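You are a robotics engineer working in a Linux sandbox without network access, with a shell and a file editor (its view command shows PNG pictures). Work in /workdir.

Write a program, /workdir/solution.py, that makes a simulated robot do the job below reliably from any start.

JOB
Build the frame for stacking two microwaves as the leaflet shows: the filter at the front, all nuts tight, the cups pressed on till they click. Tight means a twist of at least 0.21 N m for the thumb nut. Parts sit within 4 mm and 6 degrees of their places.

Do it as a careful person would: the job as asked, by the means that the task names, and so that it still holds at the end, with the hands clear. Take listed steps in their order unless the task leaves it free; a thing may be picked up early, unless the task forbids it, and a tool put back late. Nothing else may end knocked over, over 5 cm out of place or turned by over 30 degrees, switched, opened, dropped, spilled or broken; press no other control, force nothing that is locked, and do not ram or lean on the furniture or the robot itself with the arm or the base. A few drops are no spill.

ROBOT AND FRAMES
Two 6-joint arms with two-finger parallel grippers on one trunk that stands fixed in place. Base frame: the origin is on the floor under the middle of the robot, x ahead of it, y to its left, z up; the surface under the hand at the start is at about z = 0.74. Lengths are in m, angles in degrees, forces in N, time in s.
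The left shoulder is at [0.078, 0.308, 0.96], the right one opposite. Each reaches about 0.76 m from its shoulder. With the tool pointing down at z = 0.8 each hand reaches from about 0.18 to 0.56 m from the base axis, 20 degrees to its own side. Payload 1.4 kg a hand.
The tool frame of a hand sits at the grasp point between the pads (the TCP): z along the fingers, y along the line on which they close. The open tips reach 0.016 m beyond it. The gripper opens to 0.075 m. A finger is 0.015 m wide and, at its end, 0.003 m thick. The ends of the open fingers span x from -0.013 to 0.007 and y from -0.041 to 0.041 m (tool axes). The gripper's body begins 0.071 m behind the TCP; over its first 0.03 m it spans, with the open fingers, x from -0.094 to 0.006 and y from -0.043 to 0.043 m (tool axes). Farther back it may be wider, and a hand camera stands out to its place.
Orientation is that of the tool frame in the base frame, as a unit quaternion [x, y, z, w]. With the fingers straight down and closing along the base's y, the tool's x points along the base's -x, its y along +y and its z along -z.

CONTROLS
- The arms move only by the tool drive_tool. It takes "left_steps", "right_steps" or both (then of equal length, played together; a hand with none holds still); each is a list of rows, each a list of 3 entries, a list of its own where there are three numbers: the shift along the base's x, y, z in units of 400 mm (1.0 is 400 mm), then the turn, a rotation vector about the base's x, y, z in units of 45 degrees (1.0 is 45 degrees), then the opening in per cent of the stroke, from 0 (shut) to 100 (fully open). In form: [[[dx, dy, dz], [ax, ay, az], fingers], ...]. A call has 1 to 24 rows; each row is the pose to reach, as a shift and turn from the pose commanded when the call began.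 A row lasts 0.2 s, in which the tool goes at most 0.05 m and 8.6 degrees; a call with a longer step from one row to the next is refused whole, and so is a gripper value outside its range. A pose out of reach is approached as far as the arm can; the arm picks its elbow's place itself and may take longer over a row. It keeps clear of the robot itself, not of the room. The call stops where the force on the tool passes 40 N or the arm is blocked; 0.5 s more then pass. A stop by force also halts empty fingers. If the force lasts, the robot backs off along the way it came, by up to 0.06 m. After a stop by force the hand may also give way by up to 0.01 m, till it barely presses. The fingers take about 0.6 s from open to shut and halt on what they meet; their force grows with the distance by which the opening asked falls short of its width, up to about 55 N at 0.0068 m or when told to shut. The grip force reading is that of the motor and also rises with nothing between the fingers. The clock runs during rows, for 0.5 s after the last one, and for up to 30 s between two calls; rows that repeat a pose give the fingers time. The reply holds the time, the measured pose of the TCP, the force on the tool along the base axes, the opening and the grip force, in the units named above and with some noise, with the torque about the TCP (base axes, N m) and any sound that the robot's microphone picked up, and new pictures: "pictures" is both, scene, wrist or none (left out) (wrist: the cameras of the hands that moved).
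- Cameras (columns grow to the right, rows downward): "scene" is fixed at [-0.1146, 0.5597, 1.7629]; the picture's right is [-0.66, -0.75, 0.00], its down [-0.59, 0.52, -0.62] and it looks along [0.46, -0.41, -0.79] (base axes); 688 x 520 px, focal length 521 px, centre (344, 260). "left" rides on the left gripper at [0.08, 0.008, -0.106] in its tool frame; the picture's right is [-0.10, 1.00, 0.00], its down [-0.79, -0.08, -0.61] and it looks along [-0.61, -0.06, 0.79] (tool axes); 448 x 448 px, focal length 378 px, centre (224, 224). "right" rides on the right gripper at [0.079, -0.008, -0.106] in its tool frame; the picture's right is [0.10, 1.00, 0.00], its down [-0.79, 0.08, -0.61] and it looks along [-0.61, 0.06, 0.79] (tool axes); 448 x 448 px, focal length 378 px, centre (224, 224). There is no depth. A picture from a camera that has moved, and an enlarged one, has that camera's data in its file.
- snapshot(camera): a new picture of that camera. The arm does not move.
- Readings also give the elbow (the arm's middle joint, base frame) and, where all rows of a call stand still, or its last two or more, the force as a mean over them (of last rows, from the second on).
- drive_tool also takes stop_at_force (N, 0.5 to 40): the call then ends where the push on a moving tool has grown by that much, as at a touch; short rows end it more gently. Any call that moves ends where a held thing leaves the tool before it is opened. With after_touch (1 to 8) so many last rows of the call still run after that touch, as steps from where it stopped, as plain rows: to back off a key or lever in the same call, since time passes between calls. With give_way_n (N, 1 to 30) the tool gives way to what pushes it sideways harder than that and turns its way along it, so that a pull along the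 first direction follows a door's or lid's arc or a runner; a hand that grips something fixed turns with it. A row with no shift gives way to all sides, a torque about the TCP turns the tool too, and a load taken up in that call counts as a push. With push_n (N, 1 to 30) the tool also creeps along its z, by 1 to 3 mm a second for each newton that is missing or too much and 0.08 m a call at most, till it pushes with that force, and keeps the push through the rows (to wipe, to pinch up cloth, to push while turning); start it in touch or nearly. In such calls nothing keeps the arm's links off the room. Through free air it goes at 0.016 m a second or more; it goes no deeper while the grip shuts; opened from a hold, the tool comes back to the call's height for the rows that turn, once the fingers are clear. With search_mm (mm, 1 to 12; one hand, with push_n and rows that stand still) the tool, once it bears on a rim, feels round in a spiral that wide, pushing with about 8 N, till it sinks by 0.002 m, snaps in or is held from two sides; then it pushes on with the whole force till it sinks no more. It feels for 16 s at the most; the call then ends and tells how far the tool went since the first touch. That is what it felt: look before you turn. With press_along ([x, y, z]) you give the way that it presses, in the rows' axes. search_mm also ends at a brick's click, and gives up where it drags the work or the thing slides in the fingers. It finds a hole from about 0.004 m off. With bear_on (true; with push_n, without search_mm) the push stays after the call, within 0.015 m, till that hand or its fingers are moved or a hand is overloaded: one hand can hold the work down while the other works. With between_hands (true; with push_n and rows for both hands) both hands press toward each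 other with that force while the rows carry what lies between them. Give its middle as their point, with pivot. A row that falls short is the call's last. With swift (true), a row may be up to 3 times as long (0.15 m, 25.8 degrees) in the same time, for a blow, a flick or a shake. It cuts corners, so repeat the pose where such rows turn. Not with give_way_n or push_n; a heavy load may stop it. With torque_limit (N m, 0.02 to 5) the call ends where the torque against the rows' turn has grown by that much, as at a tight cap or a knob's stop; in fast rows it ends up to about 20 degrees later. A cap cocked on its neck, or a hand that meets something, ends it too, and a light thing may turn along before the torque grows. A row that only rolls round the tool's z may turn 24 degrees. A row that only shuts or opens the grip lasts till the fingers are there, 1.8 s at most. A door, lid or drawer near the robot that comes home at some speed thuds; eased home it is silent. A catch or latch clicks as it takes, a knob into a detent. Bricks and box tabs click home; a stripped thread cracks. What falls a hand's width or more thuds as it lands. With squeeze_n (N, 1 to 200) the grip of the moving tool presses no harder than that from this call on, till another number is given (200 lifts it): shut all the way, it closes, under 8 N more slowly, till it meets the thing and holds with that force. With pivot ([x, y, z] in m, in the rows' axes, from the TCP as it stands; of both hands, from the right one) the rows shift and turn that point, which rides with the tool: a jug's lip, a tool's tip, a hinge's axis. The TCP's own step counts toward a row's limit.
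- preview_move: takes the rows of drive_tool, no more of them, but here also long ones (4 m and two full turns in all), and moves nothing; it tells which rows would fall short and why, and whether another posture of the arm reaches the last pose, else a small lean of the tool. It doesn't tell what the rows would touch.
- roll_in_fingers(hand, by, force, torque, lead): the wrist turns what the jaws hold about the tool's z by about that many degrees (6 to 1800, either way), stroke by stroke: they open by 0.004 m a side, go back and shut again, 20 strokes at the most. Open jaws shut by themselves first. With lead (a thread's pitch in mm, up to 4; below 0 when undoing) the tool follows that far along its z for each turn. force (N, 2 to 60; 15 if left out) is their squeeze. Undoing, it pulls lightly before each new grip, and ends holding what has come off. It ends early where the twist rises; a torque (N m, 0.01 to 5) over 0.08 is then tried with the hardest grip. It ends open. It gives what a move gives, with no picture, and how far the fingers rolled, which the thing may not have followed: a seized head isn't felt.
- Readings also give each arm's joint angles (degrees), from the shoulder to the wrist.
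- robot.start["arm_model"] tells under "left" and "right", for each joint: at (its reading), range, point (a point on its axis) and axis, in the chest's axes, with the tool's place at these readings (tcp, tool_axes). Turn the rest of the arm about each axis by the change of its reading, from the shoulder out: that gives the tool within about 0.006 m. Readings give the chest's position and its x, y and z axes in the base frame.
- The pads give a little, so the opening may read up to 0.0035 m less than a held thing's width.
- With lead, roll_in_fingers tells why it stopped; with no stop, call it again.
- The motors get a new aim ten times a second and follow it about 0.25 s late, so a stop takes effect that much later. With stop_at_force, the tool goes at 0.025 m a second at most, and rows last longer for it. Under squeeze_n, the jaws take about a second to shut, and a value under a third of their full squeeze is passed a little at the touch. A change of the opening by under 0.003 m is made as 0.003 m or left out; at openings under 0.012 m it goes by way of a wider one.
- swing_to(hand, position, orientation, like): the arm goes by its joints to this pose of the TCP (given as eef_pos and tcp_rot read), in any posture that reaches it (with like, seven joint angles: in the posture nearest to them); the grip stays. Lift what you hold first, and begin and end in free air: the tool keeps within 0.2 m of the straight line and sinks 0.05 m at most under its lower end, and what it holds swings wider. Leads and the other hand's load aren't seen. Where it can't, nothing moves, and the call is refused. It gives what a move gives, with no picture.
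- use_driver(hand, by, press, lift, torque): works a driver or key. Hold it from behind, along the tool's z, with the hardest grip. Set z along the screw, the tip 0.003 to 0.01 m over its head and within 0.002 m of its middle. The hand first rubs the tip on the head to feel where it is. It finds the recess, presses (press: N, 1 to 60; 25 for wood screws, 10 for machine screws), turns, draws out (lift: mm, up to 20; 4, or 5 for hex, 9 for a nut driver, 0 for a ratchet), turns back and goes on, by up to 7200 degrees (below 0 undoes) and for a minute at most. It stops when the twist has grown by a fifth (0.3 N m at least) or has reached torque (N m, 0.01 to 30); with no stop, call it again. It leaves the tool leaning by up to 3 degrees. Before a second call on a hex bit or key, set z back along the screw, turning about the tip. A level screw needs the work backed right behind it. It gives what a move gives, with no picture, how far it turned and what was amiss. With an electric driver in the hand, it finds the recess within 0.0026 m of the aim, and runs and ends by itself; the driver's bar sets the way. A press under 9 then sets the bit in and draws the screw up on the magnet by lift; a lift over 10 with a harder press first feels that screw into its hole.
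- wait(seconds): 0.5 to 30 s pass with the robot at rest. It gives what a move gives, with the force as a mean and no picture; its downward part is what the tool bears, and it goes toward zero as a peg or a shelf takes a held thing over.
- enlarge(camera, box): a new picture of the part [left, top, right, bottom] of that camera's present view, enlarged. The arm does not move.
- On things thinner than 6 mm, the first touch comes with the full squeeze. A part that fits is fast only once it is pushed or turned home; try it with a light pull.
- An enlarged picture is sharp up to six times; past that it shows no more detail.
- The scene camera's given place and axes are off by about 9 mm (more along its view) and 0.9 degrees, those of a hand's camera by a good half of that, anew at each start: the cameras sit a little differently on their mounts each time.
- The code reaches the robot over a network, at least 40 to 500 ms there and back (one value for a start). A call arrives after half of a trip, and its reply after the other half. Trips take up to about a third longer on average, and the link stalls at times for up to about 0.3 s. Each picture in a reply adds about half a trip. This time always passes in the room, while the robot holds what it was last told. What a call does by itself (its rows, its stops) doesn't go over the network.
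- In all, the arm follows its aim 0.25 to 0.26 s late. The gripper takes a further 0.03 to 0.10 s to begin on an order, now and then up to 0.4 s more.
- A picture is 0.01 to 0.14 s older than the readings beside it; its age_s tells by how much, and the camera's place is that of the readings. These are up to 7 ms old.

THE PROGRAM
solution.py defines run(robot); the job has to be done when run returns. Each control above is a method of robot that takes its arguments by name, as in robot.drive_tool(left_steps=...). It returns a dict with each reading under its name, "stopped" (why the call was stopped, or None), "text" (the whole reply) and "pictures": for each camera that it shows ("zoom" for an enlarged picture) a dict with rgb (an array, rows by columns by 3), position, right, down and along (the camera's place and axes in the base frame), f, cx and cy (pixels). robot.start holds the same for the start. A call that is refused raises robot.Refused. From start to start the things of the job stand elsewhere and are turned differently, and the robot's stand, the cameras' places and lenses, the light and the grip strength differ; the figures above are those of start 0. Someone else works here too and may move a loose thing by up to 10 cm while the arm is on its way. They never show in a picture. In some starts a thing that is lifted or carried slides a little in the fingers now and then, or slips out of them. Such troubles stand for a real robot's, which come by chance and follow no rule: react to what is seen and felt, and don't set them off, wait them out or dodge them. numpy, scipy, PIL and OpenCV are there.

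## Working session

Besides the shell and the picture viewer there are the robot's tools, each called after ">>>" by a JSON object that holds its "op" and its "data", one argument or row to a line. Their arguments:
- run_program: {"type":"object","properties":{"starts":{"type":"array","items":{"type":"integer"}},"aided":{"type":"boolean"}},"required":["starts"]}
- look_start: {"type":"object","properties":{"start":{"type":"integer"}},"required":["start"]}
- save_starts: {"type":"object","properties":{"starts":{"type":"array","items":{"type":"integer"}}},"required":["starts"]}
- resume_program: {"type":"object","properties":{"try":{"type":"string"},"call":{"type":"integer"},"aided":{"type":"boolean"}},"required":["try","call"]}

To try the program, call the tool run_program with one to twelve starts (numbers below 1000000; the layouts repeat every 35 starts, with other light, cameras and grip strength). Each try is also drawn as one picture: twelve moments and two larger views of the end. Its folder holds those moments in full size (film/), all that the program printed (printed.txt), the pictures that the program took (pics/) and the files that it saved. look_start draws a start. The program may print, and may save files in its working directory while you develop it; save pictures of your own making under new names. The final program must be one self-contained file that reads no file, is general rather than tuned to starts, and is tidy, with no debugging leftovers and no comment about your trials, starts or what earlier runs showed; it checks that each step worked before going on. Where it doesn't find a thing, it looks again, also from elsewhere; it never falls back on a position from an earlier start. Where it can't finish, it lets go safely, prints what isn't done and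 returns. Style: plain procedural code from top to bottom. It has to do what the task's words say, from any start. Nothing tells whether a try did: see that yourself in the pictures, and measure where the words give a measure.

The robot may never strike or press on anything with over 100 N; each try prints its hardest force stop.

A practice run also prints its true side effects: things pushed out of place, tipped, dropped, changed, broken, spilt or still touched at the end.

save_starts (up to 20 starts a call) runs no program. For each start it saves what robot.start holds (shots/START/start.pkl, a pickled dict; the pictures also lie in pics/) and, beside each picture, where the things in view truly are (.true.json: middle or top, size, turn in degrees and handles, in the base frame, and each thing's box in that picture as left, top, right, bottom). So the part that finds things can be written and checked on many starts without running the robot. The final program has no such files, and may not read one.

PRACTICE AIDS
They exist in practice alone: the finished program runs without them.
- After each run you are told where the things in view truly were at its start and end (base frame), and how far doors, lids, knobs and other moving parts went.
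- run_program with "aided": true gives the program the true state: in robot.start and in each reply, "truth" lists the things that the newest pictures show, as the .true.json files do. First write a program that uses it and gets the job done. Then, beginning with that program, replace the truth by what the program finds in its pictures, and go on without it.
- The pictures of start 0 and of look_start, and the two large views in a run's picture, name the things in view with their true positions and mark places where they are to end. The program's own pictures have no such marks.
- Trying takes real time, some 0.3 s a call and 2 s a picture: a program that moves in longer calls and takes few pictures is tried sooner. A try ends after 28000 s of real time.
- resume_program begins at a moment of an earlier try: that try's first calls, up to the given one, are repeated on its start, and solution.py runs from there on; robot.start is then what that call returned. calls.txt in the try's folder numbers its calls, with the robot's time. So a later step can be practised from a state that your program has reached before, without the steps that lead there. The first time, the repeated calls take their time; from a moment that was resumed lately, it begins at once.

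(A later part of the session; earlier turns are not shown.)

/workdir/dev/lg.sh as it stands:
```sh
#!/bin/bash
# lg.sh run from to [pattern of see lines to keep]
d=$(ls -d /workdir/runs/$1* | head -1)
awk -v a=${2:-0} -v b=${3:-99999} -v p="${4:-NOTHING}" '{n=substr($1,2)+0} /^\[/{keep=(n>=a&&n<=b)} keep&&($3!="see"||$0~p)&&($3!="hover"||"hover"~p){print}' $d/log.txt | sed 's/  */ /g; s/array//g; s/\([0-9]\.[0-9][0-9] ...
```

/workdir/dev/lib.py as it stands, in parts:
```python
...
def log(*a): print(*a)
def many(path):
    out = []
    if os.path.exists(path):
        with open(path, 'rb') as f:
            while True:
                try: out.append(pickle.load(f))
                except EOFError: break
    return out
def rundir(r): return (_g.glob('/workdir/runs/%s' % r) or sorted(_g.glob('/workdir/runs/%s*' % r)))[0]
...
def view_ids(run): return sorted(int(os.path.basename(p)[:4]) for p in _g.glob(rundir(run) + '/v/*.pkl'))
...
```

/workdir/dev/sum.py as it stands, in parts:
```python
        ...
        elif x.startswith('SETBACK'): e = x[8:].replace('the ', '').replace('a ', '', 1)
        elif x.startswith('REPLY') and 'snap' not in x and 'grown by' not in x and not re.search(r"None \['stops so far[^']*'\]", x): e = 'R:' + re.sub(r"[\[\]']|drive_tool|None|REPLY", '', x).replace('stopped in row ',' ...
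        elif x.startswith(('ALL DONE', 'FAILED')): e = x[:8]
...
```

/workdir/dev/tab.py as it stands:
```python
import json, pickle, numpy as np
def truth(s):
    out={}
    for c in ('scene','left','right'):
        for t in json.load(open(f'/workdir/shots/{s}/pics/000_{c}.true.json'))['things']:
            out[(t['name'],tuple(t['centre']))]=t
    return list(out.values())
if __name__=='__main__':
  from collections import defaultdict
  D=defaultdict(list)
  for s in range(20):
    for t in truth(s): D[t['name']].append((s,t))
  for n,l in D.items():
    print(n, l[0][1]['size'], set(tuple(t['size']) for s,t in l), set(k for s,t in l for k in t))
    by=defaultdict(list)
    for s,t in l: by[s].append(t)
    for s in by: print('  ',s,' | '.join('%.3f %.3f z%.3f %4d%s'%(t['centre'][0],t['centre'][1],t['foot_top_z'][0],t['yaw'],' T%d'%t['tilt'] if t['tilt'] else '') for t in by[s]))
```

>>> {"op": "run_program", "data": {
  "starts": [7,16,3,5],
  "aided": true
}}

```text
start 7: the program ran to its end; ended at 1611 s after 821 calls; force stops 0; side effects: none; picture: runs/038_start7/film.png
truly, at the start (base frame, m): stacking plate middle [0.394, 0.052, 0.781], turned -87.0 degrees; air filter middle [0.185, 0.109, 0.772], turned -89.0 degrees; short vent panel middle [0.372, 0.461, 0.772], turned 1.0 degrees; top rail middle [0.382, 0.386, 0.768], turned -89.0 degrees; rear stop middle [0.29, 0.685, 0.764], turned -68.0 degrees; corner pillar middle [0.157, 0.506, 0.765], turned 172.0 degrees; corner pillar middle [0.447, 0.686, 0.765], turned -119.0 degrees; long vent panel middle [0.639, 0.078, 0.772], turned -93.0 degrees; short vent panel middle [0.379, -0.342, 0.772], turned -1.0 degrees; top rail middle [0.388, -0.267, 0.768], turned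 -91.0 degrees; rear stop middle [0.656, -0.177, 0.764], turned 142.0 degrees; corner pillar middle [0.47, -0.564, 0.765], turned 6.0 degrees; corner pillar middle [0.329, -0.602, 0.765], turned 80.0 degrees; thumb nut middle [0.229, 0.603, 0.755], turned -152.0 degrees; foot cup middle [0.403, 0.59, 0.757], turned -90.0 degrees; thumb nut middle [0.313, 0.587, 0.755], turned -90.0 degrees
truly, at the end (base frame, m): stacking plate middle [0.394, 0.052, 0.781], turned -87.0 degrees; air filter middle [0.189, 0.11, 0.772], turned -93.0 degrees; short vent panel middle [0.383, 0.281, 0.768], turned 3.0 degrees; top rail middle [0.382, 0.386, 0.768], turned -89.0 degrees; rear stop middle [0.29, 0.685, 0.764], turned -68.0 degrees; corner pillar middle [0.513, 0.287, 0.769], turned -177.0 degrees; corner pillar middle [0.254, 0.275, 0.769], turned 93.0 degrees; long vent panel middle [0.525, 0.056, 0.768], turned -87.0 degrees; short vent panel middle [0.404, -0.179, 0.768], turned 2.0 degrees; top rail middle [0.388, -0.267, 0.768], turned -91.0 degrees; corner pillar middle [0.535, -0.173, 0.769], turned 3.0 degrees; corner pillar middle [0.275, -0.185, 0.769], turned 93.0 degrees; thumb nut middle [0.229, 0.603, 0.755], turned -152.0 degrees; foot cup middle [0.403, 0.59, 0.757], turned -90.0 degrees; thumb nut middle [0.313, 0.587, 0.755], turned -90.0 degrees; foot cup middle [0.403, 0.52, 0.757], turned -90.0 degrees
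Not finished: a filter is out of reach

start 16: the program ran to its end; ended at 3669 s after 1964 calls; force stops 0; side effects: none; picture: runs/038_start16/film.png
truly, at the start (base frame, m): stacking plate middle [0.374, -0.004, 0.781], turned -91.0 degrees; air filter middle [0.175, -0.062, 0.772], turned -93.0 degrees; short vent panel middle [0.499, 0.393, 0.772], turned 0.0 degrees; top rail middle [0.507, 0.318, 0.768], turned -90.0 degrees; rear stop middle [0.154, 0.513, 0.764], turned -173.0 degrees; corner pillar middle [0.223, 0.347, 0.765], turned -120.0 degrees; corner pillar middle [0.602, 0.469, 0.765], turned 166.0 degrees; long vent panel middle [0.613, -0.015, 0.772], turned -84.0 degrees; short vent panel middle [0.36, -0.402, 0.772], turned -3.0 degrees; top rail middle [0.373, -0.327, 0.768], turned -93.0 degrees; corner pillar middle [0.174, -0.529, 0.765], turned -63.0 degrees; corner pillar middle [0.484, -0.587, 0.769], turned -125.0 degrees; thumb nut middle [0.248, 0.537, 0.755], turned -90.0 degrees; foot cup middle [0.403, 0.54, 0.757], turned -90.0 degrees; thumb nut middle [0.313, 0.537, 0.755], turned -90.0 degrees; foot cup middle [0.403, 0.47, 0.757], turned -90.0 degrees
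truly, at the end (base frame, m): stacking plate middle [0.375, -0.004, 0.781], turned -91.0 degrees; air filter middle [0.245, -0.001, 0.768], turned -91.0 degrees; top rail middle [0.39, 0.226, 0.802], turned -90.0 degrees; rear stop middle [0.593, 0.224, 0.819], turned 90.0 degrees; corner pillar middle [0.507, 0.224, 0.769], turned -91.0 degrees; corner pillar middle [0.247, 0.228, 0.769], turned 90.0 degrees; long vent panel middle [0.504, -0.007, 0.768], turned -91.0 degrees; short vent panel middle [0.372, -0.235, 0.768], turned -1.0 degrees; top rail middle [0.385, -0.234, 0.802], turned -91.0 degrees; rear stop middle [0.588, -0.237, 0.819], turned -90.0 degrees; corner pillar middle [0.502, -0.236, 0.769], turned -91.0 degrees; corner pillar middle [0.242, -0.233, 0.769], turned -1.0 degrees; thumb nut middle [0.247, 0.227, 0.811], turned -126.0 degrees; foot cup middle [0.196, 0.228, 0.813], turned -64.0 degrees; thumb nut middle [0.507, 0.225, 0.811], turned -161.0 degrees; foot cup middle [0.556, 0.225, 0.813], turned -102.0 degrees

start 3: the program ran to its end; ended at 1634 s after 942 calls; force stops 0; side effects: none; picture: runs/038_start3/film.png
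truly, at the start (base frame, m): stacking plate middle [0.45, 0.118, 0.781], turned -91.0 degrees; air filter middle [0.217, 0.097, 0.772], turned -94.0 degrees; short vent panel middle [0.438, 0.503, 0.772], turned -1.0 degrees; top rail middle [0.446, 0.427, 0.768], turned -91.0 degrees; rear stop middle [0.534, 0.652, 0.772], turned -46.0 degrees; corner pillar middle [0.232, 0.554, 0.765], turned -104.0 degrees; corner pillar middle [0.33, 0.759, 0.765], turned -15.0 degrees; long vent panel middle [0.67, 0.14, 0.772], turned -89.0 degrees; short vent panel middle [0.465, -0.281, 0.772], turned -3.0 degrees; top rail middle [0.477, -0.206, 0.768], turned -93.0 degrees; rear stop middle [0.313, -0.279, 0.747], turned 168.0 degrees; corner pillar middle [0.359, -0.519, 0.765], turned 147.0 degrees; corner pillar middle [0.748, -0.264, 0.765], turned 10.0 degrees; thumb nut middle [0.31, 0.645, 0.755], turned -91.0 degrees; foot cup middle [0.446, 0.658, 0.757], turned -127.0 degrees; thumb nut middle [0.375, 0.644, 0.755], turned -91.0 degrees
truly, at the end (base frame, m): stacking plate middle [0.451, 0.118, 0.781], turned -91.0 degrees; air filter middle [0.217, 0.097, 0.772], turned -94.0 degrees; short vent panel middle [0.438, 0.503, 0.772], turned -1.0 degrees; top rail middle [0.446, 0.427, 0.768], turned -91.0 degrees; rear stop middle [0.534, 0.652, 0.772], turned -46.0 degrees; corner pillar middle [0.583, 0.348, 0.769], turned -91.0 degrees; corner pillar middle [0.323, 0.35, 0.769], turned -1.0 degrees; long vent panel middle [0.581, 0.118, 0.782], turned -91.0 degrees; short vent panel middle [0.465, -0.281, 0.772], turned -3.0 degrees; top rail middle [0.477, -0.206, 0.768], turned -93.0 degrees; rear stop middle [0.313, -0.279, 0.747], turned 168.0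 degrees; corner pillar middle [0.318, -0.111, 0.769], turned -91.0 degrees; corner pillar middle [0.578, -0.113, 0.769], turned -1.0 degrees; thumb nut middle [0.31, 0.645, 0.755], turned -91.0 degrees; foot cup middle [0.446, 0.658, 0.757], turned -127.0 degrees; thumb nut middle [0.375, 0.644, 0.755], turned -91.0 degrees
Not finished: a long vent does not sit in its place

start 5: the program ran to its end; ended at 2797 s after 1453 calls; force stops 0; side effects: none; picture: runs/038_start5/film.png
truly, at the start (base frame, m): stacking plate middle [0.45, 0.091, 0.781], turned -89.0 degrees; air filter middle [0.223, 0.111, 0.772], turned -95.0 degrees; short vent panel middle [0.439, 0.489, 0.772], turned -1.0 degrees; top rail middle [0.446, 0.414, 0.768], turned -91.0 degrees; rear stop middle [0.711, 0.353, 0.764], turned 147.0 degrees; corner pillar middle [0.368, 0.733, 0.765], turned 146.0 degrees; corner pillar middle [0.269, 0.525, 0.769], turned 2.0 degrees; long vent panel middle [0.68, 0.054, 0.772], turned -83.0 degrees; short vent panel middle [0.414, -0.297, 0.772], turned -2.0 degrees; top rail middle [0.425, -0.223, 0.768], turned -92.0 degrees; rear stop middle [0.673, -0.339, 0.764], turned 173.0 degrees; corner pillar middle [0.419, -0.522, 0.765], turned -150.0 degrees; corner pillar middle [0.354, -0.538, 0.765], turned -6.0 degrees; thumb nut middle [0.237, 0.643, 0.747], turned 21.0 degrees; foot cup middle [0.468, 0.653, 0.757], turned 99.0 degrees; thumb nut middle [0.363, 0.637, 0.755], turned -90.0 degrees
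truly, at the end (base frame, m): stacking plate middle [0.45, 0.092, 0.781], turned -89.0 degrees; air filter middle [0.32, 0.09, 0.768], turned -89.0 degrees; short vent panel middle [0.446, 0.322, 0.768], turned 1.0 degrees; top rail middle [0.461, 0.321, 0.802], turned -89.0 degrees; rear stop middle [0.481, 0.169, 0.768], turned 90.0 degrees; corner pillar middle [0.317, 0.32, 0.769], turned -179.0 degrees; corner pillar middle [0.577, 0.323, 0.769], turned 1.0 degrees; long vent panel middle [0.581, 0.093, 0.768], turned -89.0 degrees; short vent panel middle [0.453, -0.139, 0.768], turned 1.0 degrees; top rail middle [0.467, -0.139, 0.802], turned -89.0 degrees; rear stop middle [0.673, -0.339, 0.764], turned 173.0 degrees; corner pillar middle [0.583, -0.137, 0.769], turned 179.0 degrees; corner pillar middle [0.323, -0.14, 0.769], turned 1.0 degrees; thumb nut middle [0.317, 0.32, 0.811], turned -7.0 degrees; foot cup middle [0.468, 0.653, 0.757], turned 99.0 degrees; thumb nut middle [0.577, 0.323, 0.811], turned -122.0 degrees
Not finished: a nut is not where it was
```

```bash
cd /workdir; python3 dev/sum.py 038 20
```

```text
038_start3 | 4 pillar@300 570s r486 | 120 stop is not where it was x2; 142 stop is out of reach; 248 R:7 (right): held thing left too; 248 pillar slipped out of fingers; 400 long vent does not sit in its place x8; 942 FAILED a ...6
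038_start5 | 13 nut@1323 2550s r2812 | 132 stop is not where it was; 697 rail does not sit in its place; 902 R:15 (left): torque grew by amou; 914 R:18 (left): torque grew by amou; 922 R:2 (left): torque grew by amoun; 932 R:3 (left): torque grew by amoun x3; 958 R:2 (left): torque grew by amoun; 968 R:3 (left): torque grew by amoun; 976 R:2 (left): torque grew by amoun x2; 992 R:3 (left): torque grew by amoun x3; 1019 R:2 (left): torque grew by amoun; 1027 R:3 (left): torque grew by amoun; 1070 nut does not sit in its place; 1165 R:9 (left): torque grew by amoun; 1173 R:2 (left): torque grew by amoun; 1297 R:4 (right): torque grew by amou; 1305 R:2 (right): torque grew by amou; 1313 R:3 (right): torque grew by amou; 1380 drive_tool was refused: row 1 steps farther than row can; nothing moved x2; 1407 nut does not sit in its place ...25
038_start7 | 7 short vent@519 891s r767 | 536 R:4 (left): held thing left tool; 536 filter slipped out of fingers; 593 filter is out of reach x7; 821 FAILED a ...4
038_start16 | 20 stop@1963 3666s r3689 | 137 pillar is not where it was; 179 R:6 (right): held thing left too; 179 pillar slipped out of fingers; 626 R:left out of reach, approached  x2; 691 rail does not sit in its place; 835 R:10 (left): torque grew by amou; 940 R:8 (left): torque grew by amoun; 948 R:3 (left): torque grew by amoun; 956 R:2 (left): torque grew by amoun; 966 R:3 (left): torque grew by amoun x8; 1038 R:2 (left): torque grew by amoun; 1046 R:3 (left): torque grew by amoun x2; 1063 nut does not get tight; 1072 R:2 (left): torque grew by amoun; 1080 R:3 (left): torque grew by amoun x2; 1096 R:4 (left): torque grew by amoun; 1106 R:3 (left): torque grew by amoun x2; 1124 R:2 (left): torque grew by amoun; 1134 R:3 (left): torque grew by amoun; 1144 R:4 (left): torque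 grew by amoun ...32
```

```bash
cd /workdir; sed -i "s/and 'grown by' not in x/and 'grew by' not in x/" dev/sum.py; python3 dev/sum.py 038 20 | sed 's/  */ /g' | tail -3 | cut -c1-700; cat > dev/prof.py <<'EOF'
import sys, re, collections
exec(open('/workdir/dev/lib.py').read())
d = rundir(sys.argv[1]); C = many(d + '/calls.pkl'); last = (0, 0)
out = []
for m in re.finditer(r'\[(\d+) (\d+)s\] CHECKPOINT (.*) real', open(d + '/log.txt').read()):
    out.append('%s:%d/%ds' % (m[3], int(m[1]) - last[0], int(m[2]) - last[1])); last = int(m[1]), int(m[2])
print('  '.join(out))
T = collections.Counter(); N = collections.Counter(); t = 0
for c in C:
    dt = c['t'] - t; t = c['t']; rows = len(next((v for k, v in c['args'].items() if k.endswith('_steps')), []))
    k = c['control']; N[k] += 1; T[k + ' rows'] += rows * 0.2; T[k + ' rest'] += dt - rows * 0.2
print(dict(N), {k: round(v) for k, v in T.items() if v}, 'views', len(view_ids(sys.argv[1])))
EOF
python3 dev/prof.py 038_start16; python3 dev/prof.py 038_start5; sed -n '500,512p' runs/038_start16/calls.txt | cut -c1-100
```

```text
038_start5 | 13 nut@1323 2550s r2812 | 132 stop is not where it was; 697 rail does not sit in its place; 1070 nut does not sit in its place; 1380 drive_tool was refused: row 1 steps farther than row can; nothing moved x2; 1407 nut does not sit in its place; 1411 nut is not where it was x3; 1434 R:"right out of reach, approache x4; 1438 fingers do not get round nut; 1451 nut is not where it was; 1451 FAILED a ...10
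038_start7 | 7 short vent@519 891s r767 | 536 R:4 (left): held thing left tool; 536 filter slipped out of fingers; 593 filter is out of reach x7; 821 FAILED a ...4
038_start16 | 20 stop@1963 3666s r3689 | 137 pillar is not where it was; 179 R:6 (right): held thing left too; 179 pillar slipped out of fingers; 626 R:left out of reach, approached x2; 691 rail does not sit in its place; 1063 nut does not get tight; 1706 cup in hand cannot be made out x2; 1829 stop does not go in x2; 1964 ALL DONE ...9
surveyed:105/147s  1 pillar:28/44s  2 pillar:37/57s  3 pillar:43/68s  4 pillar:34/66s  5 long vent:64/114s  6 short vent:48/73s  7 short vent:89/147s  8 filter:127/218s  9 rail:60/93s  10 rail:103/141s  11 nut:107/309s  12 nut:469/777s  13 nut:114/301s  14 nut:124/317s  15 cup:50/85s  16 cup:44/71s  17 cup:42/65s  18 cup:57/81s  19 stop:182/428s  20 stop:36/64s
{'swing_to': 9, 'drive_tool': 1260, 'wait': 405} {'swing_to rest': 11, 'drive_tool rows': 2165, 'drive_tool rest': 1045, 'wait rest': 447} views 273
surveyed:111/166s  1 pillar:131/212s  2 pillar:28/46s  3 pillar:35/69s  4 pillar:30/52s  5 long vent:44/68s  6 short vent:48/74s  7 short vent:53/90s  8 filter:160/283s  9 rail:109/174s  10 rail:56/89s  11 nut:232/503s  12 nut:146/365s  13 nut:140/359s
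{'swing_to': 6, 'drive_tool': 861, 'wait': 319} {'swing_to rest': 7, 'drive_tool rows': 1446, 'drive_tool rest': 953, 'wait rest': 391} views 249
500 803.9 s wait
501 804.0 s snapshot
502 808.6 s drive_tool
503 809.6 s wait
504 809.7 s snapshot
505 813.1 s drive_tool
506 816.5 s drive_tool
507 817.6 s wait
508 817.7 s snapshot
509 823.4 s drive_tool
510 825.6 s drive_tool
511 826.7 s wait
512 826.7 s snapshot
```

View /workdir/runs/038_start16/film.png

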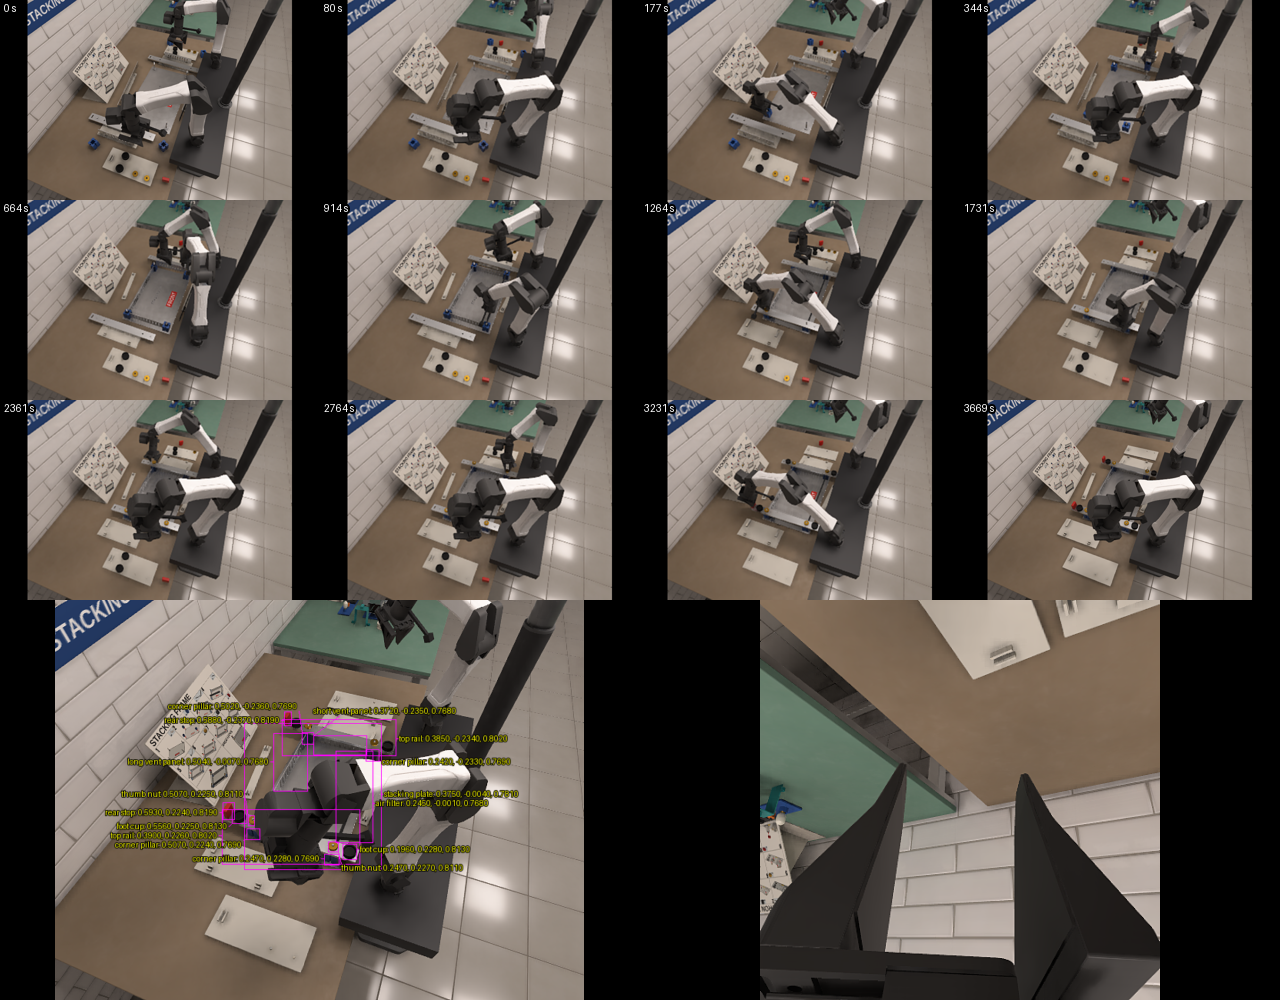

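```bash
cd /workdir; dev/lg.sh 038_start3 300 470 | grep -v FOLLOW | head -36; python3 dev/tru.py 038_start3 380 402 "long vent"
```

```text
[300 570s] CHECKPOINT 4 pillar real 486
[307 581s] grasp long vent 1 22 10.7 ('left', 'steep 35', 3, 'lean 27', ([-5., 0., 23.]), ([ 5., 72., 47., 31., 71., 96.]))
[311 588s] grasp long vent 1 22 11.1 ('left', 'steep 36', 3, 'lean 30', ([-5., 0., 18.]), ([ 6., 73., 48., 29., 71., 96.]))
[316 597s] closed long vent 1 2.6 of 3.0 58.0 (2.12 -0.73 -1.72 | -0.37 0.45 -0.21)
[317 600s] lifted [-14.92 6.10 -42.79] [ -4.30 3.36 -11.89] [ 1.8 -0.1 -3.8]
[334 621s] at [[-4.2, -0.8, 64.9], [-3.9, -0.8, 63.0]] [-0.6 0.2 -1.7]
[343 642s] at [[3.2, -3.3, 50.6], [2.9, -3.3, 45.5]] [-1.9 -0.2 0.5]
[346 649s] at [[3.8, -6.9, 51.4], [3.4, -7.2, 36.4]] [ 3.7 -0.3 0.2]
[349 656s] at [[5.0, -9.0, 50.3], [3.7, -9.4, 31.8]] [ 5.2 -0.4 -0.4]
[355 661s] at [[-2.2, -1.4, 67.0], [-2.4, -1.4, 62.9]] [-1.8 -0.1 -1.9]
[364 682s] at [[2.3, 3.3, 47.0], [0.4, 3.3, 51.9]] [1. 0.3 0.4]
[367 688s] at [[2.3, 4.0, 35.7], [2.8, 3.7, 51.7]] [ 0.2 0.2 -1.3]
[370 696s] at [[2.5, 3.0, 34.6], [2.5, 2.7, 51.3]] [ 3.7 -0.9 0.1]
[376 702s] at [[0.7, 0.8, 68.7], [-0.0, 0.8, 64.6]] [ 0.1 -0.5 -0.7]
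[385 722s] at [[1.8, 2.1, 44.5], [-1.0, 2.0, 51.8]] [0.7 0.1 1.3]
[388 729s] at [[2.1, 2.1, 34.9], [-0.2, 1.7, 51.7]] [0.8 0.2 0.6]
[391 736s] at [[2.2, 0.9, 34.6], [1.1, 0.7, 47.5]] [ 3.4 -0.1 -0.7]
[394 739s] at [[1.7, 0.0, 34.8], [1.0, -0.1, 43.5]] [3.2 1. 0.2]
[400 747s] SEATED? long vent 1 True [[2.2, -0.4, 27.9], [1.6, -1.2, 1.5]] 3.52
[400 747s] SETBACK a long vent does not sit in its place
[408 762s] grasp long vent 1 22 4.9 ('left', 'steep 27', 3, 'lean 6', ([-5., 0., 18.]), ([ 7., 68., 51., 52., 65., 97.]))
[412 768s] grasp long vent 1 22 4.6 ('left', 'steep 27', 3, 'lean 6', ([-5., 0., 18.]), ([ 7., 68., 51., 52., 65., 97.]))
[416 774s] closed long vent 1 2.6 of 3.0 57.9 (2.89 3.23 -3.18 | -1.07 -0.16 -0.41)
[417 776s] lifted [ -5.11 4.09 -13.65] [-4.96 1.32 -2.21] [-6.8 1.7 -1.7]
[434 798s] at [[-2.2, -1.2, 65.7], [-1.8, -1.3, 62.2]] [-0.4 0.2 -1.6]
[441 812s] at [[2.0, 0.6, 45.9], [1.9, 0.6, 45.7]] [-0.7 -0.6 -1.3]
[444 816s] at [[1.6, 0.1, 43.5], [1.7, 0.1, 43.2]] [-0.5 -1. 0.3]
[450 823s] SEATED? long vent 1 True [[2.0, 0.3, 27.2], [0.1, -0.5, 0.9]] 3.57
[450 823s] SETBACK a long vent does not sit in its place
[458 838s] grasp long vent 1 22 4.8 ('left', 'steep 27', 3, 'lean 6', ([-5., 0., 18.]), ([ 7., 67., 53., 51., 65., 97.]))
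[462 844s] grasp long vent 1 22 4.5 ('left', 'steep 27', 3, 'lean 6', ([-5., 0., 18.]), ([ 7., 67., 53., 51., 65., 97.]))
[466 851s] closed long vent 1 2.6 of 3.0 57.3 (2.09 2.29 -2.77 | -0.49 0.22 -0.12)
[467 853s] lifted [ -6.12 4.12 -20.69 ] [-2.96 1.83 1.17] [ 1.6 0.6 -3.2]
385 r long vent 1 est [127.8   1.1  74.9] yaw 90 tilt 6 true [127.    3.2  75. ] -89.0 7
388 r long vent 1 est [128.1   0.5  70.6] yaw 90 tilt 6 true [127.    2.2  70. ] -89.0 7
391 r long vent 1 est [129.3  -0.5  67.9] yaw 90 tilt 6 true [128.    1.2  68. ] -89.0 7
394 r long vent 1 est [128.5  -0.8  65.8] yaw 90 tilt 6 true [128.    1.2  66. ] -89.0 7
```

```bash
cd /workdir; ls; wc -l src/*; ls dev; nproc; ls runs | tail
```

```text
dev
m.png
m2.png
pics
runs
shots
solution.py
src
start0
   159 src/10_geometry.py
   189 src/20_shapes.py
   190 src/30_filter.py
   261 src/40_vision.py
   185 src/45_discover.py
   297 src/50_motion.py
   136 src/60_survey.py
   129 src/70_grasps.py
   242 src/80_handling.py
   209 src/85_fitting.py
    90 src/87_nuts.py
    37 src/88_cups.py
   109 src/90_job.py
  2233 total
base0.py
base1.py
build.py
cal.py
cal0.py
cal1.py
cal2.py
cal3.py
calls.py
dims.py
e1.py
e10.py
e11.py
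e12.py
e13.py
e14.py
e15.py
e16.py
e17.py
e18.py
e2.py
e20.py
e21.py
e22.py
e3.py
e4.py
e5.py
e6.py
e7.py
e8.py
e9.py
harness.py
kin.py
lg.sh
lib.py
mont.py
pred.py
prof.py
rect0.py
resume.txt
show.py
slips.py
sum.py
t10.py
t11.py
t12.py
t13.py
t14.py
t15.py
t16.py
t17.py
t18.py
t19.py
t2.py
t20.py
t21.py
t22.py
t23.py
t24.py
t25.py
t26.py
t27.py
t28.py
t29.py
t3.py
t30.py
t31.py
t4.py
t5.py
t6.py
t7.py
t8.py
t9.py
t_cal.py
tab.py
tru.py
vis0.py
2
034_start4
034_start7
034_start8
035_start7
036_start7
037_start16
038_start16
038_start3
038_start5
038_start7
```

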